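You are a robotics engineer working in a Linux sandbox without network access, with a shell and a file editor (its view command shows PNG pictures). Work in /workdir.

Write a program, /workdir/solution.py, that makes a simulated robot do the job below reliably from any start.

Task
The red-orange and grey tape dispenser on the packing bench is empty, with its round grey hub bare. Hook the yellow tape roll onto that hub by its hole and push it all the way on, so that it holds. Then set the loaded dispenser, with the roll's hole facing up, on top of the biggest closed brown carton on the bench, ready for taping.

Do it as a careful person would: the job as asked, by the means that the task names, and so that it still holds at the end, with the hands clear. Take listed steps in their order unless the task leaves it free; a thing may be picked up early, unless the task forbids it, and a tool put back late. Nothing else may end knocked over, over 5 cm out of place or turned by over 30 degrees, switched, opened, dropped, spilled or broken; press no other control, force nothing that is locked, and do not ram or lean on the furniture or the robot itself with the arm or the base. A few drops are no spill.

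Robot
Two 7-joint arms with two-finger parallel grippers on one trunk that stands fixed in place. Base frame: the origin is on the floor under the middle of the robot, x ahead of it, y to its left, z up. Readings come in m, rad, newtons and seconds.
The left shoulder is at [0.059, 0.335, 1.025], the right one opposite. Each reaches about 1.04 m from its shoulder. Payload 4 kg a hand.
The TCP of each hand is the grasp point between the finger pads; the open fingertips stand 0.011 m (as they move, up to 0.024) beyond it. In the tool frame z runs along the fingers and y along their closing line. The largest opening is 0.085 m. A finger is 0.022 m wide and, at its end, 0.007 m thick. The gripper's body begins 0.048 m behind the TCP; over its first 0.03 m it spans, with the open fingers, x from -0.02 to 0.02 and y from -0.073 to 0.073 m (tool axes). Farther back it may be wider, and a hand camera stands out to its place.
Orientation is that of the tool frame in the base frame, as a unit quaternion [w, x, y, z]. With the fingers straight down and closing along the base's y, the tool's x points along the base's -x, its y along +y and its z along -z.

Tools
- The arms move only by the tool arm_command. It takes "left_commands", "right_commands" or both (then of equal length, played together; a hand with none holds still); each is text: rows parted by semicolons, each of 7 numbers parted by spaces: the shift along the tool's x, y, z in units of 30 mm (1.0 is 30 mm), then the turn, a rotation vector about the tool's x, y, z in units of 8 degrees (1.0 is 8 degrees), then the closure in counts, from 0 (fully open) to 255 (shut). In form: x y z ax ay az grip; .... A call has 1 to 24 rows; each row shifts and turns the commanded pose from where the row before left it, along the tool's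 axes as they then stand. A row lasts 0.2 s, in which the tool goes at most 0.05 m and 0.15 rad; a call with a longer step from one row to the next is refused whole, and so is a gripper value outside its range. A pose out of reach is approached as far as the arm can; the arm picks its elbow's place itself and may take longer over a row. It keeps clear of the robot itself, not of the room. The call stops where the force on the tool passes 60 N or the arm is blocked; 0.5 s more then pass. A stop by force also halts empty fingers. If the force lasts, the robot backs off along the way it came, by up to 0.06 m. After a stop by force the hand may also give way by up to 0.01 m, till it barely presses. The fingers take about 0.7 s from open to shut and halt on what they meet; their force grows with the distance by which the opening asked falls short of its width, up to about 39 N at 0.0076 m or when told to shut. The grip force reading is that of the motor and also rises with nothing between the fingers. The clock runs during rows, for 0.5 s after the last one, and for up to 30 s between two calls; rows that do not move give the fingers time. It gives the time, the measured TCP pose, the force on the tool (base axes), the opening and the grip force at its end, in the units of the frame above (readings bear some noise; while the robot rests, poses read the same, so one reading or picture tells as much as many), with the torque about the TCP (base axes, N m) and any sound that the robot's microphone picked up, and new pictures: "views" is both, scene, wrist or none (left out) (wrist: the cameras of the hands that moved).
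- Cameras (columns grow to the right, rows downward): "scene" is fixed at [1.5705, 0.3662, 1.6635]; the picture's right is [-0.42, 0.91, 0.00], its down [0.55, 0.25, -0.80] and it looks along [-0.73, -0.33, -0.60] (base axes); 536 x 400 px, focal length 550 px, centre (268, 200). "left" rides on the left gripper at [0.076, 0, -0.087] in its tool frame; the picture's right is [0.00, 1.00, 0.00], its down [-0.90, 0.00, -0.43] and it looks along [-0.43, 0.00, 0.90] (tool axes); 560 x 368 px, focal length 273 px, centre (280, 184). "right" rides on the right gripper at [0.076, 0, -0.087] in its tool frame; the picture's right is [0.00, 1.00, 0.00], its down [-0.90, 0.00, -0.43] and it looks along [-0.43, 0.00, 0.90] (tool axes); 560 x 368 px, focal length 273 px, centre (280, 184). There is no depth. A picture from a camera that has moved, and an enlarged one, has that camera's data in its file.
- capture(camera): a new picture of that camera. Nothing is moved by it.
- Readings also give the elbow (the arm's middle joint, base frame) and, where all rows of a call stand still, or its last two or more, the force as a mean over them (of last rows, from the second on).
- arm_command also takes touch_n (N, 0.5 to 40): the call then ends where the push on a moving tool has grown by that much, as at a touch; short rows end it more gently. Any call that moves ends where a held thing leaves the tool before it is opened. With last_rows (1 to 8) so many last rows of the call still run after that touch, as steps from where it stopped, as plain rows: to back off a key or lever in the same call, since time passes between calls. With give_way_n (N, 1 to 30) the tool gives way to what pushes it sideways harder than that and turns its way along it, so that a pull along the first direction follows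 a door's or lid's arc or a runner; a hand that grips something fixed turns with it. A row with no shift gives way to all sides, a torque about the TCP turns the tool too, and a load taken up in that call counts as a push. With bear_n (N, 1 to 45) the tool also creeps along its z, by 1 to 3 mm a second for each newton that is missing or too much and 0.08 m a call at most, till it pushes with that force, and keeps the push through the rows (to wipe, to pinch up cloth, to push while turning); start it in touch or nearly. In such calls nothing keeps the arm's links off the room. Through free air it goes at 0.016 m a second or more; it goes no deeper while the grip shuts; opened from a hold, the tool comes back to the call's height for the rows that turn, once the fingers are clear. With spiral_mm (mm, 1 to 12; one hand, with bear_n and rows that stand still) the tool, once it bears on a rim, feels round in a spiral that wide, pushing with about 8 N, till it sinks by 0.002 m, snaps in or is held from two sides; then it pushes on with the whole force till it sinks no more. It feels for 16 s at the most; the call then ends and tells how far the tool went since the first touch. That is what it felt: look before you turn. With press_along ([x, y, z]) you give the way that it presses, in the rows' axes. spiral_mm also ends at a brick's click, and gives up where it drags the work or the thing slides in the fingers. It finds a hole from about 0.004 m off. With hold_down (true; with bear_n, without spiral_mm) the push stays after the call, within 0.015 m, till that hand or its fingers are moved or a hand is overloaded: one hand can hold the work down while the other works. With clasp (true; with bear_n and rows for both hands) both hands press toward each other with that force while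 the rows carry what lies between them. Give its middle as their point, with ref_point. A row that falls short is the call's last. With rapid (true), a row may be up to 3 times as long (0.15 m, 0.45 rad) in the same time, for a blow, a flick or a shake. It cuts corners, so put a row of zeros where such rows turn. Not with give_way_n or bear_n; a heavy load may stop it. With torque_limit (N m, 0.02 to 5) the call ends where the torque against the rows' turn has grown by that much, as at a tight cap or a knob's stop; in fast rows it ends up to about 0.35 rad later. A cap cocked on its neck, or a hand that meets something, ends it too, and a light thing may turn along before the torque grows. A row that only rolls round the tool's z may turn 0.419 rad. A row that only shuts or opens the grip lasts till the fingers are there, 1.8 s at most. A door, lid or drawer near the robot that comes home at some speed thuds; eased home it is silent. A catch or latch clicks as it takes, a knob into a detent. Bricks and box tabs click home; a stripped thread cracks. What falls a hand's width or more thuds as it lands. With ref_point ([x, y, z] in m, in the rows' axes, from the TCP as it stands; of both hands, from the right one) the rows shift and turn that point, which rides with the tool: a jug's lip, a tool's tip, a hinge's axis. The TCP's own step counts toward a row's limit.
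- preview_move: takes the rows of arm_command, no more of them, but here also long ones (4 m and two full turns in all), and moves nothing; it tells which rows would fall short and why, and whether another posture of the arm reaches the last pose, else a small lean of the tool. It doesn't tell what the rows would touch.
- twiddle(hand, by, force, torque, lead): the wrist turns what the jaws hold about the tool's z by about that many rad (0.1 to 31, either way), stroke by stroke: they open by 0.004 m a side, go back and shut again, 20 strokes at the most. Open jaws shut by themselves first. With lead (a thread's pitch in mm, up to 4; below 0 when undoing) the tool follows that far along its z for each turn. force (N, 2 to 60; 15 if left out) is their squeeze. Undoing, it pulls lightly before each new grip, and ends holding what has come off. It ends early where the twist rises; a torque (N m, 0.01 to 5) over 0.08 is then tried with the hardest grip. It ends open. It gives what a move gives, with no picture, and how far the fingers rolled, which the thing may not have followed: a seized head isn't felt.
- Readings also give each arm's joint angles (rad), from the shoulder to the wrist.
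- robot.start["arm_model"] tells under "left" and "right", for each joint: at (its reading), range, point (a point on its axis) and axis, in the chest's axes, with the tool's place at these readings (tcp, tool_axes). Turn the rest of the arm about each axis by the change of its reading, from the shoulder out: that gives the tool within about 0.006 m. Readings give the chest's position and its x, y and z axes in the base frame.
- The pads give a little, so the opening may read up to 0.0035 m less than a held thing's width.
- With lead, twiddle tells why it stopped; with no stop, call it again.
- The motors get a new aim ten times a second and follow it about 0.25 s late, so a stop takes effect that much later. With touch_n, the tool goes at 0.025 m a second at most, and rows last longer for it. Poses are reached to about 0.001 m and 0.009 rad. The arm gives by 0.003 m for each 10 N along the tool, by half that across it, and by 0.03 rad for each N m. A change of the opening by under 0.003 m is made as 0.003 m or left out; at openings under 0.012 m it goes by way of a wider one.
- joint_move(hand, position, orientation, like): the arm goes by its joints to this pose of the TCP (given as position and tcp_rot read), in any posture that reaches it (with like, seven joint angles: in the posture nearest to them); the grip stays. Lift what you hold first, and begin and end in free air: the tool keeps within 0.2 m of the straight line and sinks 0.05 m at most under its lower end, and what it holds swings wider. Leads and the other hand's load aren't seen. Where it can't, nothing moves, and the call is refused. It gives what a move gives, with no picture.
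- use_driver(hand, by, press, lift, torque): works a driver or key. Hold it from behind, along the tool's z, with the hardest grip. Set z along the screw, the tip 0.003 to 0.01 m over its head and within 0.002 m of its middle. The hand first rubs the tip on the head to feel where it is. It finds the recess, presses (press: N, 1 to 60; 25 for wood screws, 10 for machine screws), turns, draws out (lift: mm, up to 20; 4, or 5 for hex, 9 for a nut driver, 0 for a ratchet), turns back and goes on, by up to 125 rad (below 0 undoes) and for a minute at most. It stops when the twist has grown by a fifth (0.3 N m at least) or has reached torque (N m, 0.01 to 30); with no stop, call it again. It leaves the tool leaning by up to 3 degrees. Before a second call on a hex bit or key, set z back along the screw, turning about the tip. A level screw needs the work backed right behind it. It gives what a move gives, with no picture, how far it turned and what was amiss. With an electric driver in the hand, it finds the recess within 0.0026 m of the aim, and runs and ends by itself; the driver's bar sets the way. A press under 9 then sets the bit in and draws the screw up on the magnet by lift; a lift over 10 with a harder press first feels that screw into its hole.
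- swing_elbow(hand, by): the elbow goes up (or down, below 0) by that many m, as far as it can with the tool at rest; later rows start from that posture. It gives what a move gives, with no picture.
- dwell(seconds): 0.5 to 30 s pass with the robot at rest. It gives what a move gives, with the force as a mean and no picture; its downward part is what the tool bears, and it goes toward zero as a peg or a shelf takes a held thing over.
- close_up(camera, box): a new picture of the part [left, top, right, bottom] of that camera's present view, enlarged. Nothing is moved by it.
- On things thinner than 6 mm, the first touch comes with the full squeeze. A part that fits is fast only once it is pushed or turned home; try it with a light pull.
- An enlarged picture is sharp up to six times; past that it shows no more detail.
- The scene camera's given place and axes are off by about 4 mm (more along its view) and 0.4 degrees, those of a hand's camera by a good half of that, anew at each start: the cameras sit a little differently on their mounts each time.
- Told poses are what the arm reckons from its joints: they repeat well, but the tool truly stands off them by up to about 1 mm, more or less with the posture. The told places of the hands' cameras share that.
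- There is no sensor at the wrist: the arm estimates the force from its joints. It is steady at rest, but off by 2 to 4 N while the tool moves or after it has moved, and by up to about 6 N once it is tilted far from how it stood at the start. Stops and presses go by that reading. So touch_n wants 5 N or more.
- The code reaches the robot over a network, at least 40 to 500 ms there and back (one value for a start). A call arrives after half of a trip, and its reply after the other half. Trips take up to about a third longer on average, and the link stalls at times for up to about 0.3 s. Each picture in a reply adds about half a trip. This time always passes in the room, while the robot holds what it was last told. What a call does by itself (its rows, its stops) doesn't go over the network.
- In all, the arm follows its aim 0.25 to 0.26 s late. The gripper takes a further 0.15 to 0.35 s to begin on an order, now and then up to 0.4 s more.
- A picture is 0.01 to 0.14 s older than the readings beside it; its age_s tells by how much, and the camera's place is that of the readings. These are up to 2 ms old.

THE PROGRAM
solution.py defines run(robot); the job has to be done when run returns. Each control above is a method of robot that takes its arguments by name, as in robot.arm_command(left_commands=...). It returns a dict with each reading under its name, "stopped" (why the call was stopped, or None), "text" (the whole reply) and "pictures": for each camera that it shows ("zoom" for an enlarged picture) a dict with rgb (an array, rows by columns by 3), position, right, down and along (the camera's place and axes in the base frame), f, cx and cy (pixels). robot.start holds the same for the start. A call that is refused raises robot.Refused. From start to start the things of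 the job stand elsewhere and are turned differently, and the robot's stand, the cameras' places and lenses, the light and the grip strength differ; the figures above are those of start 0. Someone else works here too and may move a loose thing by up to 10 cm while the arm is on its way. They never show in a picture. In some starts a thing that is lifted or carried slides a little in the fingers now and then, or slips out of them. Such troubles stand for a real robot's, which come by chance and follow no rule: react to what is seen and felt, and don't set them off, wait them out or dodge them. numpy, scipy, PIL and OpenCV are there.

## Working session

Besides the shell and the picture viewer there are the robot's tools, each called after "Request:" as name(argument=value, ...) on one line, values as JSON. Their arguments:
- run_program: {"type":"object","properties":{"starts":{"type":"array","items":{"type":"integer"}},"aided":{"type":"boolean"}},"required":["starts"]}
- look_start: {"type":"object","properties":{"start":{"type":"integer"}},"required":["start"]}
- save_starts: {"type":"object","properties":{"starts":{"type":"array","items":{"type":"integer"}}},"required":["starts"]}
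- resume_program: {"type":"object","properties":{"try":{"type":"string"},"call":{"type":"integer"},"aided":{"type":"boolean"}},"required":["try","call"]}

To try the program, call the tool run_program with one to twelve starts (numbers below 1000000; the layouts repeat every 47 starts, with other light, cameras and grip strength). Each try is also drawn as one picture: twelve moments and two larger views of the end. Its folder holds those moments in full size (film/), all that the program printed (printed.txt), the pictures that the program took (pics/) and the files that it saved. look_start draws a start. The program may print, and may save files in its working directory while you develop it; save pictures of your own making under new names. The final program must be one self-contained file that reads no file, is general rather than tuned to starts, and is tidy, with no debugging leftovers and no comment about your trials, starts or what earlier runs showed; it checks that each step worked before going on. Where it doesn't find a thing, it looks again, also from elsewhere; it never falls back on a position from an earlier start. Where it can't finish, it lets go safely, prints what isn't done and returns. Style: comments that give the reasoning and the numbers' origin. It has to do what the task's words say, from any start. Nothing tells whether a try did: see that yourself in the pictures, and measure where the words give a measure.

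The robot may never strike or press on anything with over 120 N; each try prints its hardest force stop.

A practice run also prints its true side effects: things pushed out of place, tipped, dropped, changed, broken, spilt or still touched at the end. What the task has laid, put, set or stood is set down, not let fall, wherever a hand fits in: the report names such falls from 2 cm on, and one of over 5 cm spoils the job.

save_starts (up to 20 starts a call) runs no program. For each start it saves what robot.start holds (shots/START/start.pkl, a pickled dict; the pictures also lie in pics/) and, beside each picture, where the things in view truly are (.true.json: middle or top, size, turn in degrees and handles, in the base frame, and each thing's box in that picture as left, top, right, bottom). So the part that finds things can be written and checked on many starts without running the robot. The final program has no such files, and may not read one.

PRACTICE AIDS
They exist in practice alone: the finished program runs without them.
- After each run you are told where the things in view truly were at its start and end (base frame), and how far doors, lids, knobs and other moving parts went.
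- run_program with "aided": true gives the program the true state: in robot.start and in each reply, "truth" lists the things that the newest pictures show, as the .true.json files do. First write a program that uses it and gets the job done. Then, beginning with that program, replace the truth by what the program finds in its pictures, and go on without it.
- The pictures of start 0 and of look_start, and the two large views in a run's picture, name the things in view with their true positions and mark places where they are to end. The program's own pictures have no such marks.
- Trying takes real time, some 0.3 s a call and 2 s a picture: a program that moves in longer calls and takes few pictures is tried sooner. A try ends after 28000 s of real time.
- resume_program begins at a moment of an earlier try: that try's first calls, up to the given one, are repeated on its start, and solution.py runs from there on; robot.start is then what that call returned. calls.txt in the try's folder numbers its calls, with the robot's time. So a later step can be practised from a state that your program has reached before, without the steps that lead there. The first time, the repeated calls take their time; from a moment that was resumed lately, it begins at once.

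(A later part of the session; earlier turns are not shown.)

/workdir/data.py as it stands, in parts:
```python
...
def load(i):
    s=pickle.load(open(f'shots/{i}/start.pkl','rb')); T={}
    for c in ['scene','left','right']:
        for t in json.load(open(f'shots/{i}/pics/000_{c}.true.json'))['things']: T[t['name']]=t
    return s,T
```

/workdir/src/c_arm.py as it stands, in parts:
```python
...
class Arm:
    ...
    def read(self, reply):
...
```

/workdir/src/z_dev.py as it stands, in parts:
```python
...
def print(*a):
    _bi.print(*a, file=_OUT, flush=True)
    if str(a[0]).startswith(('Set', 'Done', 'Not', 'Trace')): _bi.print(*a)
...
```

View /workdir/runs/043_start1066/film.png

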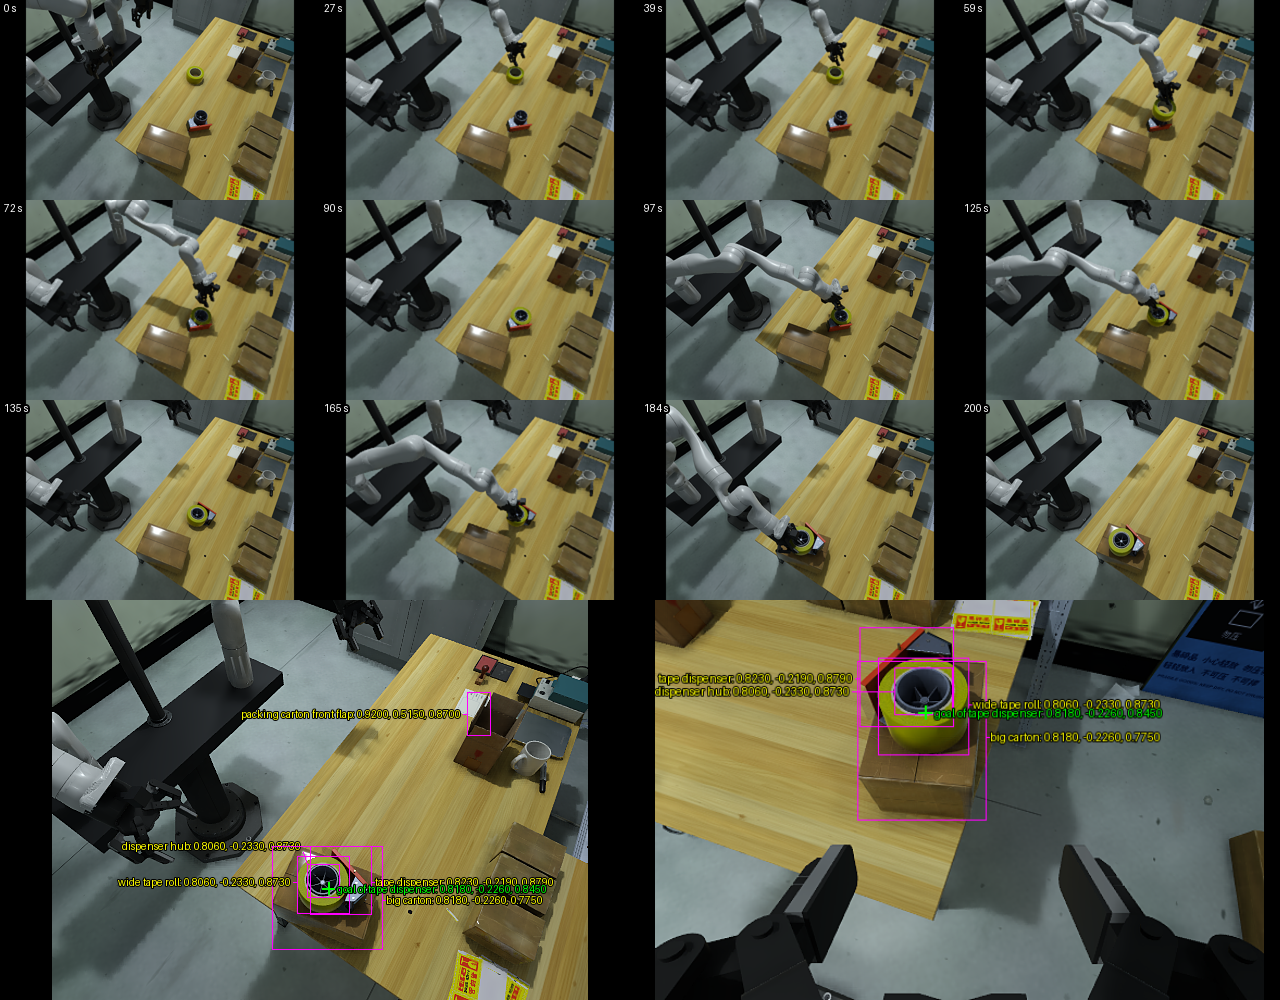

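```bash
cd /workdir && cut -c1-170 runs/043_start1066/calls.txt | sed -n 36,86p; ls runs/043_start1066 runs/043_start1066/pics | head -80
```

```text
36 81.2 s arm_command
37 84.3 s arm_command
38 85.8 s arm_command
39 90.1 s arm_command
40 94.6 s arm_command
41 96.9 s arm_command
42 97.1 s capture
43 105.6 s dwell
44 105.8 s capture
45 107.4 s arm_command
46 110.2 s arm_command
47 115.9 s arm_command
48 117.2 s arm_command
49 119.6 s arm_command
50 125.0 s arm_command
51 126.2 s arm_command
52 128.1 s arm_command
53 129.7 s arm_command
54 133.5 s arm_command
55 135.0 s arm_command
56 135.2 s capture
57 136.5 s dwell
58 136.7 s capture
59 138.0 s dwell
60 138.2 s capture
61 155.4 s arm_command
62 156.9 s arm_command
63 157.1 s capture
64 165.3 s dwell
65 165.5 s capture
66 167.1 s arm_command
67 170.2 s arm_command
68 175.9 s arm_command
69 177.2 s arm_command
70 179.1 s arm_command
71 182.2 s arm_command
72 183.4 s dwell
73 183.6 s capture
74 184.0 s capture
75 187.6 s arm_command
76 190.1 s arm_command
77 191.4 s arm_command
78 192.9 s arm_command
79 195.2 s arm_command
80 196.5 s arm_command
81 196.7 s capture
82 198.0 s dwell
83 198.2 s capture
84 199.5 s dwell
85 199.7 s capture
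runs/043_start1066:
calls.txt
film
film.png
pics
printed.txt
solution.py

runs/043_start1066/pics:
000_left.json
000_left.png
000_right.json
000_right.png
000_scene.json
000_scene.png
004_scene.json
004_scene.png
006_left.json
006_left.png
008_right.json
008_right.png
012_scene.json
012_scene.png
015_left.json
015_left.png
025_left.json
025_left.png
030_left.json
030_left.png
041_left.json
041_left.png
054_scene.json
054_scene.png
057_right.json
057_right.png
072_scene.json
072_scene.png
074_left.json
074_left.png
076_right.json
076_right.png
080_scene.json
080_scene.png
082_right.json
082_right.png
092_right.json
092_right.png
093_scene.json
093_scene.png
101_scene.json
101_scene.png
103_left.json
103_left.png
105_right.json
105_right.png
```

```bash
cd /workdir && cat mk.sh && cat src/z_dev.py && cat lg.sh && ./mk.sh
```

```text
#!/bin/bash
cd /workdir; if [ "$1" = final ]; then cat src/[a-y]_*.py > solution.py; else cat src/[a-z]_*.py > solution.py; fi; python3 -m py_compile solution.py && wc -l solution.py


# ================= development logging =================
import pickle as _pk, time as _tm, traceback as _tb
import builtins as _bi
def tilt_of(frame):
    return np.arccos(np.clip(frame[2, 2], -1, 1))
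_OUT = open('log.txt', 'w')
def print(*a):
    _bi.print(*a, file=_OUT, flush=True)
    if str(a[0]).startswith(('Set', 'Done', 'Not', 'Trace')): _bi.print(*a)
_LOG = []; _S = {'truth': {}, 'n': 0, 'depth': 0}
_NAMES = {'roll': 'wide tape roll', 'dispenser': 'dispenser hub', 'loaded dispenser': 'dispenser hub', 'big carton': 'big carton', 'hub': 'dispenser hub', 'roll on the hub': 'dispenser hub'}
_DROP = None
def _drop(s, name, kw):
    if _DROP is None or name != 'arm_command' or _S.get('dropped'): return
    h = 'left' if 'left_commands' in kw else 'right'; arm = next(a for a in _S['job'].arms if a.hand == h)
    if not arm.load or arm.load.thing.name != _DROP: return
    if 'left' not in _S: _S['left'] = int(s.start['pictures']['scene']['rgb'].sum() % (26 if _DROP == 'roll' else 20)) + 2
    rows = kw[h + '_commands'].split(';')
    if _S['left'] >= len(rows): _S['left'] -= len(rows); return
    k = _S['left']; _S['dropped'] = True
    s.r.arm_command(**{h + '_commands': ';'.join(rows[:k] + [r.rsplit(' ', 1)[0] + (' 140' if _DROP == 'roll' else ' 115') for r in rows[k:k + 2]])})
    o = s.r.arm_command(**{h + '_commands': '0 0 0 0 0 0 255'}); print('Setback (dev drop) at', o[h + '_position']); return o
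_init = Job.__init__
def _i(job, r): _S['job'] = job; _init(job, r)
Job.__init__ = _i
class _Proxy:
    def __init__(s, r): s.r = r; s.start = r.start; s.Refused = r.Refused
    def __getattr__(s, name):
        def call(**kw):
            o = _drop(s, name, kw) or getattr(s.r, name)(**kw); _S['n'] += 1
            if 'truth' in o and name == 'capture':
                _S['truth'] = T = {t['name']: t for t in o['truth']}
                print(f"[{_S['n']}] capture {kw['camera']}", ' '.join(f"{n.split()[-1]}={T[n]['centre']}/{T[n].get('yaw')}/{T[n].get('tilt')}" for n in ['wide tape roll', 'tape dispenser', 'big carton'] if n in T))
            elif name == 'capture': print(f"[{_S['n']}] capture {kw['camera']}")
            elif name == 'dwell': pass
            else:
                h = kw.get('hand') or ('left' if 'left_commands' in kw else 'right')
                opts = {k: v for k, v in kw.items() if k in ('touch_n', 'bear_n')}
                rows = kw.get(h + '_commands', '').count(';') + 1
                print(f"[{_S['n']}] t{o['clock']} {h} {name[:5]} r{rows} {opts or ''} p{o[h+'_position']} F{o[h+'_force']} w{o[h+'_width']} q{np.round(o[h+'_joint angles'],1).tolist()}")
            for l in o['text'].split('\n'):
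                if l.strip() and not l.startswith(('clock', 'left_', 'right_', 'chest', 'left joints', 'right joints', 'picture', 'truth', 'taken', 'stops so')): print('      !', l[:200])
            return o
        return call
def _wrap(cls, name, after):
    f = getattr(cls, name)
    def g(*a, **k):
        _S['depth'] += 1
        try: r = f(*a, **k)
        finally: _S['depth'] -= 1
        after(r, *a, **k); return r
    setattr(cls, name, g)
def _fitlog(kind):
    def after(r, thing, view, x, *a, **k):
        if _S['depth']: return
        view.n = getattr(view, 'n', _S['n']); F, q = r; T = getattr(view, 'truth', _S['truth']).get(_NAMES[thing.name]); e = ''
        if F is None: return
        if T:
            h = {'wide tape roll': 0.03, 'dispenser hub': 0.033, 'big carton': 0.065}[T['name']]
            e = f"err {np.round((at(F, UP*h) - T['centre'])*1000, 1)}"
        _LOG.append(dict(kind=kind, n=view.n, thing=thing.name, guess=x, frame=F, q=q))
        print(f"      {kind} [{view.n}] {thing.name} q{q:.2f} {np.round(F[:3,3],4)} yaw {yaw_of(F)/DEG:.0f} tilt {tilt_of(F)/DEG:.1f} {e}")
    return after
_wrap(Thing, 'fit', _fitlog('fit')); _wrap(LoadedDispenser, 'fit', _fitlog('fit')); _wrap(Thing, 'refit', _fitlog('fit')); _wrap(Thing, 'find', _fitlog('find')); _wrap(Thing, 'find_again', _fitlog('again'))
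_view = Job.view
def _v(job, arm=None):
    v = _view(job, arm); v.n = _S['n']; v.truth = _S['truth']; cam = arm.hand if arm else 'scene'
    _LOG.append(dict(kind='view', pic={**v.picture, 'rgb': cv2.imencode('.png', v.picture['rgb'])[1]}, n=v.n, cam=cam, tool=arm.tool if arm else None, width=arm.width if arm else None, truth=v.truth, wood=job.wood.get(cam), step=_S.get('step'),
                     where={t.name: f for t, f in job.where.items()}, loads=[(a.load.thing.name, a.load.frame(a.tool)) for a in job.arms if a.load]))
    return v
Job.view = _v
def _announce(name):
    f = getattr(Job, name)
    def g(*a, **k):
        print('==', name); _S['step'] = name; return f(*a, **k)
    g.__name__ = name; setattr(Job, name, g)
for _n in ['survey', 'take', 'thread_roll', 'push_home', 'deliver', 'meeting_place', 'unload', 'stand_back', 'set_down', 'let_go']:
    if hasattr(Job, _n): _announce(_n)
_SHIFT = False
_survey = Job.survey
def _sv(job):
    _survey(job)
    if _SHIFT and not _S.get('shifted'):
        _S['shifted'] = True; rng = np.random.default_rng(int(job.robot.start['pictures']['scene']['rgb'].sum()))
        t = [ROLL, BIG_CARTON, BARE][_SHIFT[0] % 3 if len(_SHIFT) == 1 else rng.integers(2)]
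        for _ in range(100):
            a = rng.uniform(0, 7); f = shifted(job.where[t], rng.uniform(0.05, 0.1) * np.array([np.cos(a), np.sin(a), 0])) @ flat_pose(0, 0, 0, rng.uniform(-.4, .4))
            if gap(points_of(t.solids(f)), solids_of(job.where, but=t) + [job.clutter]) > 0.01: break
        print('Setback (dev shift)', t.name, np.round((f - job.where[t])[:2, 3], 3)); job.where[t] = f
Job.survey = _sv
_run = run
def run(robot):
    try: _run(_Proxy(robot))
    except Exception: print(_tb.format_exc())
    _pk.dump(_LOG, open('log.pkl', 'wb'))
#!/bin/bash
# compact view of a run's log
sed -e 's/ arm_c / /' -e "s/{'touch_n': 7.0}/T/" -e 's/the force on the tool changed by as much as was asked.*/TOUCH/' -e 's/; the commanded pose.*//' -e 's/ q\[.*//' -e 's/carton=[^ ]* [^ ]* [^ ]*//' -e 's/  */ /g' $1/log.txt
1400 solution.py
```

Request:
run_program(starts=[1066], aided=true)

```text
start 1066: the program ran to its end; ended at 196 s after 87 calls; force stops 0; side effects: none; picture: runs/044_start1066/film.png
truly, at the start (base frame, m): dispenser hub middle [0.897, 0.052, 0.743], turned to -0.0 degrees (shut 0.0, open 360.0); tape dispenser middle [0.901, 0.031, 0.749], turned -137.0 degrees; big carton middle [0.818, -0.226, 0.775], turned -168.0 degrees
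truly, at the end (base frame, m): dispenser hub middle [0.805, -0.226, 0.873], turned to -97.7 degrees (shut 0.0, open 360.0); tape dispenser middle [0.825, -0.221, 0.879], turned -42.0 degrees; big carton middle [0.818, -0.226, 0.775], turned -168.0 degrees; wide tape roll middle [0.805, -0.226, 0.873], turned -98.0 degrees; packing carton front flap middle [0.92, 0.515, 0.87], turned to 6.0 degrees (shut -90.0, open 60.0)
truly, parts that move: dispenser hub turns from 0 (shut) to 360 (open) degrees: -0 at the start, -107 to -0 on the way, -97.7 at the end; packing carton front flap turns from -90 (shut) to 60 (open) degrees: 6 at the start, 6 to 6 on the way, 6 at the end; packing carton right flap turns from -90 (shut) to 60 (open) degrees: 5 at the start, 5 to 5 on the way, 5 at the end; packing carton left flap turns from -90 (shut) to 60 (open) degrees: 7 at the start, 7 to 7 on the way, 7 at the end; packing carton back flap turns from -90 (shut) to 60 (open) degrees: 4 at the start, 4 to 4 on the way, 4 at the end; sheet end turns from -120 (shut) to 120 (open) degrees: 0 at the start, 0 to 0 on the way, 0 at the end; sheet end turns from -120 (shut) to 120 (open) degrees: 0 at the start, 0 to 0 on the way, 0 at the end; sheet end turns from -120 (shut) to 120 (open) degrees: -0 at the start, -0 to -0 on the way, -0 at the end
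Setback: the right arm stopped in row 6 (right hand): the arm was blocked (hand on something outside); the commanded pose is now the measured one
Done: the loaded dispenser stands on the big carton.
```

```bash
cd /workdir && cp final_v2.py solution.py; awk '/== deliver/{f=1} f' runs/044_start1066/log.txt | cut -c1-210 | sed -e 's/ arm_c / /' -e 's/  */ /g' | head -64
```

```text
== deliver
== take
[40] t85.4 left r13 p[0.5708, 0.3595, 1.0803] F[-1.3, -2.3, -6.0] w0.085 q[-0.9, 0.1, -0.7, 2.0, -0.9, 0.5, 1.3]
[41] t89.2 right r15 p[0.8615, 0.0806, 0.8434] F[-0.6, -0.7, -3.2] w0.085 q[0.4, 1.3, 0.0, 0.5, -0.3, 0.7, 0.4]
[42] t90.5 right r1 p[0.8613, 0.0804, 0.8438] F[-1.1, -0.8, -3.6] w0.0538 q[0.4, 1.3, 0.0, 0.5, -0.3, 0.7, 0.4]
[43] capture scene roll=[0.896, 0.051, 0.743]/-97.0/0 dispenser=[0.9, 0.03, 0.749]/-137.0/0 carton=[0.818, -0.226, 0.775]/-168.0/0
 again [43] big carton q0.76 [ 0.8166 -0.2272 0.71 ] yaw 12 tilt 0.0 err [-1.4 -1.2 -0. ]
 again [43] loaded dispenser q0.72 [0.8909 0.0512 0.71 ] yaw -134 tilt 0.0 err [-5.1 0.2 0. ]
[45] capture right roll=[0.896, 0.051, 0.743]/-97.0/0 dispenser=[0.9, 0.03, 0.749]/-137.0/0 carton=[0.818, -0.226, 0.775]/-168.0/0
 fit [45] loaded dispenser q1.00 [0.8958 0.0521 0.7066] yaw -136 tilt 0.0 err [-0.2 1.1 -3.4]
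[46] t99.8 right r2 p[0.8633, 0.0789, 0.8232] F[-0.5, -1.2, -1.5] w0.0538 q[0.4, 1.3, 0.0, 0.5, -0.3, 0.7, 0.5]
[47] t102.7 right r11 {'touch_n': 7.0} p[0.8629, 0.0798, 0.7834] F[-0.3, -2.7, -1.0] w0.0538 q[0.4, 1.3, -0.0, 0.5, -0.3, 0.6, 0.5]
[48] t108.4 right r1 p[0.8629, 0.0798, 0.7844] F[0.4, -1.4, -0.8] w0.0312 q[0.4, 1.3, -0.0, 0.5, -0.3, 0.6, 0.5]
[49] t109.7 right r3 p[0.8618, 0.0797, 0.7973] F[0.8, -2.0, -6.1] w0.0312 q[0.4, 1.3, 0.0, 0.5, -0.3, 0.6, 0.5]
[50] t112.1 right r6 p[0.8437, 0.0722, 0.8546] F[-0.3, -2.0, -5.8] w0.0312 q[0.4, 1.3, 0.1, 0.5, -0.3, 0.9, 0.4]
 ! stopped in row 6 (right hand): the arm was blocked (hand on something outside); the commanded pose is now the measured one
Setback: the right arm stopped in row 6 (right hand): the arm was blocked (hand on something outside); the commanded pose is now the measured one
== stand_back
== stand_back
== unload
[51] t117.6 right r24 {'touch_n': 7.0} p[0.8486, 0.0738, 0.8103] F[-0.6, 0.3, -4.2] w0.0312 q[0.4, 1.3, 0.0, 0.5, -0.3, 0.7, 0.4]
[52] t118.9 right r3 {'touch_n': 7.0} p[0.8483, 0.0733, 0.8009] F[-1.4, -1.2, -6.0] w0.0312 q[0.4, 1.3, 0.0, 0.5, -0.3, 0.7, 0.4]
== let_go
[53] t120.2 right r1 p[0.8489, 0.074, 0.803] F[-1.0, -2.1, -1.1] w0.053 q[0.4, 1.3, 0.0, 0.5, -0.3, 0.7, 0.4]
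[54] t121.9 right r5 p[0.8486, 0.0732, 0.8632] F[-1.0, -1.5, -2.5] w0.053 q[0.4, 1.2, 0.1, 0.5, -0.3, 0.8, 0.4]
[55] t123.3 right r4 p[0.8396, 0.0689, 0.9321] F[-1.9, 0.1, -1.5] w0.053 q[0.4, 1.2, 0.1, 0.4, -0.3, 0.9, 0.4]
[56] t127.0 right r14 p[0.5697, -0.358, 1.0828] F[-1.1, -3.5, -3.1] w0.053 q[-0.8, 0.1, -0.5, 2.0, -1.0, 0.5, 1.4]
[57] t128.5 right r1 p[0.5698, -0.3576, 1.0826] F[-0.9, -4.0, -2.4] w0.085 q[-0.8, 0.1, -0.5, 2.0, -1.0, 0.5, 1.4]
== survey
[58] capture scene dispenser=[0.896, 0.053, 0.749]/-30.0/0 carton=[0.818, -0.226, 0.775]/-168.0/0
[60] capture left dispenser=[0.896, 0.053, 0.749]/-30.0/0 carton=[0.818, -0.226, 0.775]/-168.0/0
[62] capture right dispenser=[0.896, 0.053, 0.749]/-30.0/0 carton=[0.818, -0.226, 0.775]/-168.0/0
 find [58] loaded dispenser q0.67 [0.8734 0.0383 0.71 ] yaw -30 tilt 0.0 err [-3.6 -4.7 0. ]
 find [60] loaded dispenser q0.75 [0.8754 0.0442 0.71 ] yaw -30 tilt 0.0 err [-1.6 1.2 0. ]
 find [62] loaded dispenser q0.79 [0.8773 0.0416 0.71 ] yaw -30 tilt 0.0 err [ 0.3 -1.4 0. ]
 find [58] loaded dispenser q0.40 [ 0.8833 -0.0459 0.838 ] yaw -30 tilt 0.0 err [ 6.3 -88.9 128. ]
 find [58] big carton q0.73 [ 0.8167 -0.2273 0.71 ] yaw 12 tilt 0.0 err [-1.3 -1.3 -0. ]
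 find [60] big carton q0.52 [ 0.8195 -0.2226 0.71 ] yaw 13 tilt 0.0 err [ 1.5 3.4 -0. ]
 find [62] big carton q0.89 [ 0.8176 -0.2268 0.71 ] yaw 11 tilt 0.0 err [-0.4 -0.8 -0. ]
== deliver
== take
[63] t148.5 right r14 p[0.8839, -0.0022, 0.8429] F[-1.1, -1.8, -1.6] w0.085 q[0.6, 1.2, 0.5, 0.7, -0.6, 0.6, 0.2]
[64] t150.0 right r1 p[0.8837, -0.0019, 0.843] F[0.1, -2.6, -3.3] w0.0542 q[0.6, 1.2, 0.5, 0.7, -0.6, 0.6, 0.2]
[65] capture scene roll=[0.877, 0.043, 0.743]/-91.0/0 dispenser=[0.896, 0.053, 0.749]/-30.0/0 carton=[0.818, -0.226, 0.775]/-168.0/0
 again [65] loaded dispenser q0.75 [0.8706 0.0397 0.71 ] yaw -30 tilt 0.0 err [-6.4 -3.3 0. ]
 again [65] big carton q0.81 [ 0.8167 -0.2272 0.71 ] yaw 12 tilt 0.0 err [-1.3 -1.2 -0. ]
[67] capture right roll=[0.877, 0.043, 0.743]/-91.0/0 dispenser=[0.896, 0.053, 0.749]/-30.0/0 carton=[0.818, -0.226, 0.775]/-168.0/0
 fit [67] loaded dispenser q0.97 [0.8754 0.0443 0.7094] yaw -30 tilt 0.0 err [-1.6 1.3 -0.6]
[68] t161.7 right r2 p[0.8825, 0.0015, 0.8241] F[-0.8, -2.0, -0.5] w0.0542 q[0.5, 1.2, 0.5, 0.7, -0.6, 0.6, 0.2]
[69] t164.6 right r11 {'touch_n': 7.0} p[0.8823, 0.0013, 0.7842] F[0.2, -1.5, -0.8] w0.0542 q[0.5, 1.3, 0.5, 0.7, -0.6, 0.5, 0.2]
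[70] t170.3 right r1 p[0.8821, 0.0014, 0.7838] F[-0.1, -3.3, -2.7] w0.0316 q[0.5, 1.3, 0.5, 0.7, -0.6, 0.5, 0.2]
[71] t171.5 right r3 p[0.8819, 0.0017, 0.8033] F[-0.3, -1.3, -4.3] w0.0316 q[0.5, 1.3, 0.5, 0.7, -0.6, 0.5, 0.2]
[72] t173.4 right r6 p[0.8813, 0.0009, 0.9333] F[-0.4, -1.6, -6.9] w0.0312 q[0.5, 1.1, 0.6, 0.6, -0.6, 0.8, 0.1]
[73] t176.5 right r12 p[0.8025, -0.2706, 0.9351] F[-1.2, -1.4, -5.7] w0.0312 q[0.2, 0.7, 0.3, 1.4, -0.7, 0.4, 0.7]
[75] capture right roll=[0.802, -0.228, 0.894]/-97.0/0 dispenser=[0.822, -0.221, 0.901]/-39.0/0 carton=[0.818, -0.226, 0.775]/-168.0/0
 fit [75] roll on the hub q0.99 [ 0.8008 -0.227 0.862 ] yaw -37 tilt 0.8 err [-1.5 1.4 1. ]
[76] capture scene roll=[0.802, -0.228, 0.894]/-97.0/0 dispenser=[0.822, -0.221, 0.901]/-39.0/0 carton=[0.818, -0.226, 0.775]/-168.0/0
 fit [76] roll on the hub q0.85 [ 0.7975 -0.2302 0.862 ] yaw -37 tilt 0.8 err [-4.7 -1.8 1. ]
 again [76] big carton q0.66 [ 0.8198 -0.2243 0.71 ] yaw 12 tilt 0.0 err [ 1.8 1.7 -0. ]
== set_down
[77] t183.0 right r1 p[0.8072, -0.271, 0.9306] F[0.0, -2.5, -5.4] w0.0312 q[0.2, 0.8, 0.3, 1.4, -0.7, 0.4, 0.7]
[78] t185.7 right r12 {'touch_n': 7.0} p[0.8065, -0.2696, 0.9133] F[2.2, -1.7, -0.9] w0.0316 q[0.2, 0.8, 0.2, 1.4, -0.7, 0.4, 0.7]
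 ! stopped in row 10 (right hand): the force on the tool changed by as much as was asked; the commanded pose now lies on the row's line, as far along as the tool got
== let_go
```

```bash
cd /workdir && cat > lifts.py <<'EOF'
import re, glob, numpy as np, sys
rows=[]
for f in sorted(glob.glob('runs/0[2-9]*_start*/log.txt')):
    L=[l for l in open(f) if re.match(r'\[\d+\] t', l) or l.startswith('==') or 'blocked' in l]
    dl=False
    P=[]
    for l in L:
        if l.startswith('== deliver'): dl=True
        if l.startswith(('== thread','== push')): dl=False
        m=re.match(r'\[(\d+)\] t\S+ (\w+) arm_c r(\d+) (\{.*\})? ?p\[(.*?)\] F\[(.*?)\] w(\S+) q\[(.*?)\]', l)
        if m and dl: P.append((m[2], int(m[3]), np.array(eval(m[5])), float(m[7]), eval(m[8])))
        elif 'blocked' in l and dl: P.append(None)
    for i in range(1,len(P)-2):
        if None in (P[i-1] is None and None, ) : pass
        if P[i] is None or P[i-1] is None or P[i+1] is None: continue
        if P[i][1]==1 and P[i][3]<0.036 and P[i-1][3]>0.045 and P[i+1][3]>0.02:
            h=P[i][0]; sh=np.array([0.059,0.335 if h=='left' else -0.335])
            a,b=P[i][2],P[i+1][2]
            nxt=P[i+2]
            blocked = nxt is None or (i+3<len(P) and P[i+3] is None)
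            rows.append((np.linalg.norm(a[:2]-sh), np.linalg.norm(b[:2]-sh), (b[2]-a[2])*1000, P[i+1][4], blocked, f.split('/')[1], h, None if nxt is None else (round(float(np.linalg.norm(nxt[2][:2]-sh)),3), nxt[2][2])))
rows.sort(key=lambda r:-r[1])
print(len(rows))
for r in rows[:34]: print(f"{r[0]:.3f}->{r[1]:.3f} lift {r[2]:.1f} q2 {r[3][1]} q3 {r[3][2]} q4 {r[3][3]} q6 {r[3][5]} {'BLOCKED' if r[4] else ''} {r[5]} {r[6]} {r[7]}")
EOF
python3 lifts.py
```

```text
80
0.928->0.928 lift -0.2 q2 1.4 q3 0.2 q4 0.5 q6 0.6  030_start76 right (0.921, np.float64(0.929))
0.927->0.927 lift -0.3 q2 1.4 q3 0.2 q4 0.5 q6 0.6  030_start76 right (0.926, np.float64(0.9289))
0.924->0.923 lift -1.5 q2 1.4 q3 0.1 q4 0.6 q6 0.5  030_start76 right (0.922, np.float64(0.929))
0.922->0.922 lift -0.3 q2 1.4 q3 -0.0 q4 0.5 q6 0.6  030_start76 right (0.914, np.float64(0.9292))
0.920->0.920 lift -0.3 q2 1.4 q3 -0.1 q4 0.5 q6 0.5  030_start76 right (0.916, np.float64(0.929))
0.909->0.909 lift 20.5 q2 1.4 q3 0.8 q4 0.6 q6 0.7  033_start142 right (0.904, np.float64(0.9435))
0.908->0.909 lift 23.4 q2 1.3 q3 0.0 q4 0.7 q6 0.4  030_start79 right (0.909, np.float64(0.9426))
0.912->0.907 lift 17.2 q2 1.4 q3 1.1 q4 0.8 q6 0.5  032_start81 right (0.908, np.float64(0.932))
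0.904->0.904 lift 19.3 q2 1.1 q3 0.7 q4 0.8 q6 0.5  032_start81 right (0.904, np.float64(0.9338))
0.905->0.904 lift 12.9 q2 1.3 q3 0.0 q4 0.5 q6 0.6 BLOCKED 044_start1066 right (0.884, np.float64(0.8546))
0.901->0.902 lift 23.0 q2 1.3 q3 0.4 q4 0.6 q6 0.6  025_start66 left (0.901, np.float64(0.9267))
0.899->0.899 lift 17.5 q2 1.4 q3 0.8 q4 0.6 q6 0.7  020_start91 left (0.709, np.float64(0.8099))
0.898->0.896 lift 16.8 q2 1.2 q3 0.3 q4 0.9 q6 0.2  025_start73 right (0.897, np.float64(0.9306))
0.889->0.889 lift 19.5 q2 1.3 q3 0.5 q4 0.7 q6 0.5  044_start1066 right (0.888, np.float64(0.9333))
0.888->0.889 lift 18.3 q2 1.5 q3 -1.3 q4 0.7 q6 -0.9  039_start145 left (0.888, np.float64(0.9349))
0.889->0.888 lift 17.4 q2 1.2 q3 0.2 q4 0.7 q6 0.5  033_start141 right (0.889, np.float64(0.9305))
0.883->0.884 lift 18.9 q2 1.3 q3 0.7 q4 0.8 q6 0.6  033_start145 left (0.884, np.float64(0.9347))
0.884->0.884 lift 19.6 q2 1.3 q3 0.7 q4 0.8 q6 0.6  020_start51 left (0.884, np.float64(0.9191))
0.868->0.868 lift 17.2 q2 1.2 q3 0.5 q4 0.7 q6 0.6  023_start52 right (0.868, np.float64(0.9316))
0.865->0.865 lift 17.1 q2 1.2 q3 0.4 q4 0.7 q6 0.6  033_start146 right (0.865, np.float64(0.9319))
0.853->0.853 lift 18.1 q2 1.1 q3 0.1 q4 1.2 q6 0.0  032_start85 right (0.852, np.float64(0.9322))
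0.848->0.848 lift 19.0 q2 1.1 q3 0.3 q4 1.0 q6 0.4  025_start69 left (0.848, np.float64(0.9321))
0.839->0.840 lift -0.9 q2 1.2 q3 0.4 q4 0.9 q6 0.5  030_start76 left (0.839, np.float64(0.9304))
0.838->0.838 lift 17.9 q2 1.1 q3 0.2 q4 0.9 q6 0.5  025_start65 right (0.838, np.float64(0.9326))
0.833->0.833 lift 17.9 q2 1.2 q3 0.3 q4 0.8 q6 0.7  030_start75 left (0.71, np.float64(0.8108))
0.833->0.832 lift 17.1 q2 1.2 q3 0.3 q4 0.8 q6 0.7  037_start1015 left (0.71, np.float64(0.8125))
0.831->0.831 lift 17.6 q2 1.3 q3 0.8 q4 0.7 q6 0.8  023_start88 right (0.832, np.float64(0.9319))
0.829->0.829 lift 18.8 q2 1.3 q3 0.8 q4 0.7 q6 0.8  020_start88 right (0.83, np.float64(0.9327))
0.818->0.818 lift 18.6 q2 1.1 q3 0.2 q4 0.9 q6 0.6  032_start86 right (0.818, np.float64(0.9335))
0.813->0.814 lift 18.6 q2 1.2 q3 0.0 q4 0.6 q6 0.9  037_start1017 right (0.808, np.float64(0.9337))
0.812->0.813 lift 17.8 q2 1.1 q3 -0.1 q4 1.2 q6 0.2  034_start152 left (0.812, np.float64(0.9325))
0.808->0.808 lift 18.2 q2 1.0 q3 0.1 q4 1.2 q6 0.2  023_start58 left (0.81, np.float64(0.9334))
0.807->0.807 lift 17.8 q2 1.1 q3 -0.1 q4 1.5 q6 -0.3  034_start89 left (0.806, np.float64(0.9325))
0.807->0.806 lift 19.7 q2 1.1 q3 0.2 q4 1.0 q6 0.6  033_start144 right (0.806, np.float64(0.9329))
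```

```bash
cd /workdir && cat > moment.py <<'EOF'
import re, glob, pickle, numpy as np
from scipy.spatial.transform import Rotation as R
from scipy.optimize import least_squares
S=pickle.load(open(sorted(glob.glob('shots/*/start.pkl'))[0],'rb'))
M=S['arm_model']
def fk(h,q):
    m=M[h]; J=m['joints'] if 'joints' in m else None
    T=np.eye(4); pts=[]; axes=[]
    for j,a in zip(J,q):
        p,ax=np.array(j['point']),np.array(j['axis'])
        pts.append(T[:3,:3]@p+T[:3,3]); axes.append(T[:3,:3]@ax)
        r=R.from_rotvec(ax*(a-j['at'])).as_matrix(); D=np.eye(4); D[:3,:3]=r; D[:3,3]=p-r@p
        T=T@D
    return np.array(pts)+[0,0,1.025],axes,T[:3,:3]@np.array(m['tcp'])+T[:3,3]+[0,0,1.025]
def moment(h,q,p):
    q0=np.array(q); q=least_squares(lambda x:np.r_[(fk(h,x)[2]-p)/0.001,(x-q0)/0.03],q0).x
    P,A,t=fk(h,q); s,e,w=P[1],P[3],P[5]
    ms=[(2.33,(s+e)/2),(0.93,e+(w-e)*0.37),(0.68,e+(w-e)*0.85),(0.68,w+(t-w)*0.15),(0.5,w+(t-w)*0.45),(0.9,w+(t-w)*0.7),(0.5,t+(t-w)*0.05)]
    tau=sum(m*np.cross(c-s,[0,0,-9.81]) for m,c in ms)
    return abs(tau@A[1]), np.linalg.norm(tau), np.linalg.norm((w-s)[:2]), np.linalg.norm(w-s)
if __name__=='__main__':
  rows=[]
  for f in sorted(glob.glob('runs/0[2-9]*_start*/log.txt')):
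    dl=False; prev=None
    for l in open(f):
        if l.startswith('== deliver'): dl=True
        if l.startswith(('== thread','== push')): dl=False
        m=re.match(r'\[(\d+)\] t\S+ (\w+) arm_c r(\d+) (\{.*\})? ?p\[(.*?)\] F\[(.*?)\] w(\S+) q\[(.*?)\]', l)
        if m and dl and 0.02<float(m[7])<0.036 and int(m[3])>1 and not m[4]:
            p=np.array(eval(m[5])); sh=np.array([0.059,0.335 if m[2]=='left' else -0.335]); out=np.linalg.norm(p[:2]-sh)
            if out>0.86: rows.append((*moment(m[2],eval(m[8]),p),out,p[2],f.split('/')[1],m[1],m[8]))
  rows.sort(reverse=True)
  for r in rows[:45]: print("%.2f total %.2f wrist %.3f stretch %.3f out %.3f z %.3f %s [%s] %s"%r)
EOF
python3 - <<'EOF'
import pickle,glob
S=pickle.load(open(sorted(glob.glob('/workdir/shots/*/start.pkl'))[0],'rb'))
print(str(S['arm_model']['right'])[:700])
EOF
python3 moment.py
```

```text
{'at': [-0.21171, 0.3091, -0.86289, 1.41564, 0.233, 1.52175, 2.50158], 'range': [[-3.05433, 3.05433], [-2.19911, 2.19911], [-3.05433, 3.05433], [0.03491, 2.53073], [-3.05433, 3.05433], [-2.04204, 2.04204], [-3.05433, 3.05433]], 'point': [[0.06, -0.33, -0.1284], [0.0589, -0.3353, 0.0], [0.1201, -0.3549, 0.2004], [0.179, -0.3634, 0.4023], [0.3426, -0.2342, 0.3937], [0.4274, -0.171, 0.3886], [0.4274, -0.1707, 0.2212]], 'axis': [[0.0, 0.0, 1.0], [0.2101, 0.9777, 0.0], [-0.2974, 0.0639, -0.9526], [-0.571, 0.7877, 0.2311], [-0.802, -0.5954, 0.0481], [-0.5961, 0.8029, 0.0005], [-0.0004, -0.0009, 1.0]], 'slides': [False, False, False, False, False, False, False], 'tcp': [0.4274, -0.1706, 0.0791], 'tTraceback (most recent call last):
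  File "/workdir/moment.py", line 31, in <module>
    if out>0.86: rows.append((*moment(m[2],eval(m[8]),p),out,p[2],f.split('/')[1],m[1],m[8]))
                               ~~~~~~^^^^^^^^^^^^^^^^^^^
  File "/workdir/moment.py", line 16, in moment
    q0=np.array(q); q=least_squares(lambda x:np.r_[(fk(h,x)[2]-p)/0.001,(x-q0)/0.03],q0).x
                      ~~~~~~~~~~~~~^^^^^^^^^^^^^^^^^^^^^^^^^^^^^^^^^^^^^^^^^^^^^^^^^^^^^
    return func(*args, **kwargs)
    vector_fun = VectorFunction(
        fun_wrapped,
    ...<6 lines>...
        workers=workers
    )
    self._update_fun()
    ~~~~~~~~~~~~~~~~^^
    self.f = self.fun_wrapped(xp_copy(self.x))
             ~~~~~~~~~~~~~~~~^^^^^^^^^^^^^^^^^
    return np.atleast_1d(self.fun(x))
                         ~~~~~~~~^^^
    return self.f(x, *self.args, **self.kwargs)
           ~~~~~~^^^^^^^^^^^^^^^^^^^^^^^^^^^^^^
  File "/workdir/moment.py", line 16, in <lambda>
    q0=np.array(q); q=least_squares(lambda x:np.r_[(fk(h,x)[2]-p)/0.001,(x-q0)/0.03],q0).x
                                                    ~~^^^^^
  File "/workdir/moment.py", line 9, in fk
    for j,a in zip(J,q):
               ~~~^^^^^
TypeError: 'NoneType' object is not iterable
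```

```bash
cd /workdir && python3 - <<'EOF'
s=open('moment.py').read()
s=s.replace("J=m['joints'] if 'joints' in m else None","J=[dict(point=a,axis=b,at=c) for a,b,c in zip(m['point'],m['axis'],m['at'])]")
s=s.replace("rows[:45]","rows[:36]")
open('moment.py','w').write(s)
EOF
python3 moment.py
```

```text
34.66 total 34.66 wrist 0.710 stretch 0.721 out 0.925 z 0.933 023_start62 [44] 0.3, 1.2, 0.1, 0.4, -0.4, 0.8, 0.3
34.58 total 34.66 wrist 0.709 stretch 0.721 out 0.926 z 0.934 032_start84 [47] 0.3, 1.2, 0.5, 0.4, -0.5, 0.8, 0.0
34.54 total 34.56 wrist 0.709 stretch 0.709 out 0.904 z 0.797 044_start1066 [49] 0.4, 1.3, 0.0, 0.5, -0.3, 0.6, 0.5
34.23 total 34.59 wrist 0.707 stretch 0.708 out 0.909 z 0.806 033_start142 [47] 0.5, 1.4, 0.8, 0.6, -0.9, 0.7, 0.2
34.23 total 34.29 wrist 0.700 stretch 0.700 out 0.902 z 0.807 025_start66 [42] 0.5, 1.3, 0.4, 0.6, -0.8, 0.6, 0.5
34.19 total 34.29 wrist 0.689 stretch 0.695 out 0.941 z 0.934 034_start89 [48] 0.5, 1.2, -0.2, 0.7, -0.2, 0.4, 0.4
34.18 total 34.18 wrist 0.712 stretch 0.717 out 0.884 z 0.855 044_start1066 [50] 0.4, 1.3, 0.1, 0.5, -0.3, 0.9, 0.4
34.13 total 34.74 wrist 0.701 stretch 0.709 out 0.936 z 0.936 032_start85 [66] -0.1, 1.4, -1.2, 0.5, -1.9, -0.7, 3.1
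34.13 total 34.18 wrist 0.705 stretch 0.720 out 0.901 z 0.927 025_start66 [43] 0.5, 1.2, 0.5, 0.4, -0.7, 0.9, 0.4
34.12 total 34.14 wrist 0.690 stretch 0.690 out 0.909 z 0.806 030_start79 [63] 0.4, 1.3, 0.0, 0.7, -0.5, 0.4, 0.7
34.12 total 34.43 wrist 0.702 stretch 0.714 out 0.918 z 0.933 033_start149 [47] 0.1, 1.3, -0.9, 0.5, -2.2, -0.8, 2.8
34.07 total 34.32 wrist 0.700 stretch 0.712 out 0.917 z 0.935 023_start55 [54] 0.1, 1.2, -0.8, 0.5, -2.2, -0.8, 2.9
34.06 total 34.49 wrist 0.697 stretch 0.705 out 0.937 z 0.936 025_start73 [53] 0.4, 1.2, 0.8, 0.6, -0.8, 0.6, 0.0
33.97 total 34.39 wrist 0.706 stretch 0.706 out 0.899 z 0.802 020_start91 [35] 0.5, 1.4, 0.8, 0.6, -0.8, 0.7, -0.0
33.89 total 34.16 wrist 0.702 stretch 0.719 out 0.904 z 0.944 033_start142 [48] 0.5, 1.2, 0.9, 0.4, -0.9, 0.9, 0.1
33.81 total 34.29 wrist 0.694 stretch 0.703 out 0.930 z 0.935 025_start73 [49] 0.4, 1.2, 0.8, 0.6, -0.8, 0.6, 0.2
33.76 total 33.76 wrist 0.691 stretch 0.704 out 0.909 z 0.943 030_start79 [64] 0.4, 1.1, 0.1, 0.6, -0.4, 0.7, 0.5
33.71 total 33.74 wrist 0.688 stretch 0.688 out 0.888 z 0.802 033_start141 [46] 0.6, 1.2, 0.2, 0.7, -0.4, 0.5, 0.3
33.65 total 34.00 wrist 0.691 stretch 0.703 out 0.913 z 0.934 039_start102 [54] 0.1, 1.2, -0.8, 0.6, -2.2, -0.7, 2.8
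33.56 total 33.77 wrist 0.689 stretch 0.689 out 0.889 z 0.803 044_start1066 [71] 0.5, 1.3, 0.5, 0.7, -0.6, 0.5, 0.2
33.53 total 33.95 wrist 0.690 stretch 0.701 out 0.913 z 0.934 039_start8 [62] 0.0, 1.2, -0.8, 0.6, -2.2, -0.7, 2.9
33.47 total 33.90 wrist 0.689 stretch 0.700 out 0.911 z 0.935 023_start55 [51] 0.0, 1.2, -0.8, 0.6, -2.2, -0.7, 2.9
33.44 total 33.47 wrist 0.690 stretch 0.706 out 0.892 z 0.936 034_start152 [49] 0.6, 1.1, 0.2, 0.6, -0.2, 0.8, 0.0
33.43 total 33.76 wrist 0.697 stretch 0.714 out 0.889 z 0.935 025_start74 [54] 0.3, 1.2, 0.8, 0.5, -0.7, 0.9, 0.0
33.37 total 33.41 wrist 0.689 stretch 0.705 out 0.889 z 0.930 033_start141 [47] 0.6, 1.1, 0.3, 0.6, -0.4, 0.8, 0.2
33.26 total 33.34 wrist 0.689 stretch 0.705 out 0.887 z 0.935 023_start58 [38] 0.6, 1.1, 0.3, 0.6, -0.2, 0.8, -0.1
33.22 total 33.22 wrist 0.685 stretch 0.700 out 0.885 z 0.932 023_start54 [43] 0.2, 1.1, 0.0, 0.6, 0.0, 0.7, -0.0
33.21 total 33.37 wrist 0.687 stretch 0.703 out 0.888 z 0.936 033_start148 [51] 0.3, 1.1, 0.5, 0.6, -0.6, 0.8, 0.2
33.20 total 33.97 wrist 0.691 stretch 0.691 out 0.889 z 0.802 039_start145 [48] -0.1, 1.5, -1.3, 0.7, -1.5, -0.9, 2.6
33.18 total 33.30 wrist 0.687 stretch 0.687 out 0.865 z 0.802 033_start146 [44] 0.5, 1.2, 0.4, 0.7, -0.5, 0.6, 0.2
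33.18 total 33.39 wrist 0.688 stretch 0.704 out 0.888 z 0.933 044_start1066 [72] 0.5, 1.1, 0.6, 0.6, -0.6, 0.8, 0.1
33.10 total 33.45 wrist 0.691 stretch 0.704 out 0.884 z 0.919 020_start51 [42] 0.4, 1.2, 0.7, 0.6, -0.6, 0.8, 0.0
33.10 total 33.71 wrist 0.687 stretch 0.702 out 0.888 z 0.935 039_start145 [49] 0.0, 1.3, -1.4, 0.6, -1.6, -1.0, 2.7
33.09 total 33.35 wrist 0.687 stretch 0.688 out 0.868 z 0.802 023_start52 [35] 0.6, 1.2, 0.5, 0.7, -0.5, 0.6, 0.2
33.09 total 33.42 wrist 0.688 stretch 0.704 out 0.886 z 0.931 025_start74 [58] 0.3, 1.2, 0.7, 0.6, -0.7, 0.8, 0.1
33.08 total 33.20 wrist 0.659 stretch 0.659 out 0.896 z 0.801 025_start73 [47] 0.6, 1.2, 0.3, 0.9, -0.9, 0.2, 0.7
```

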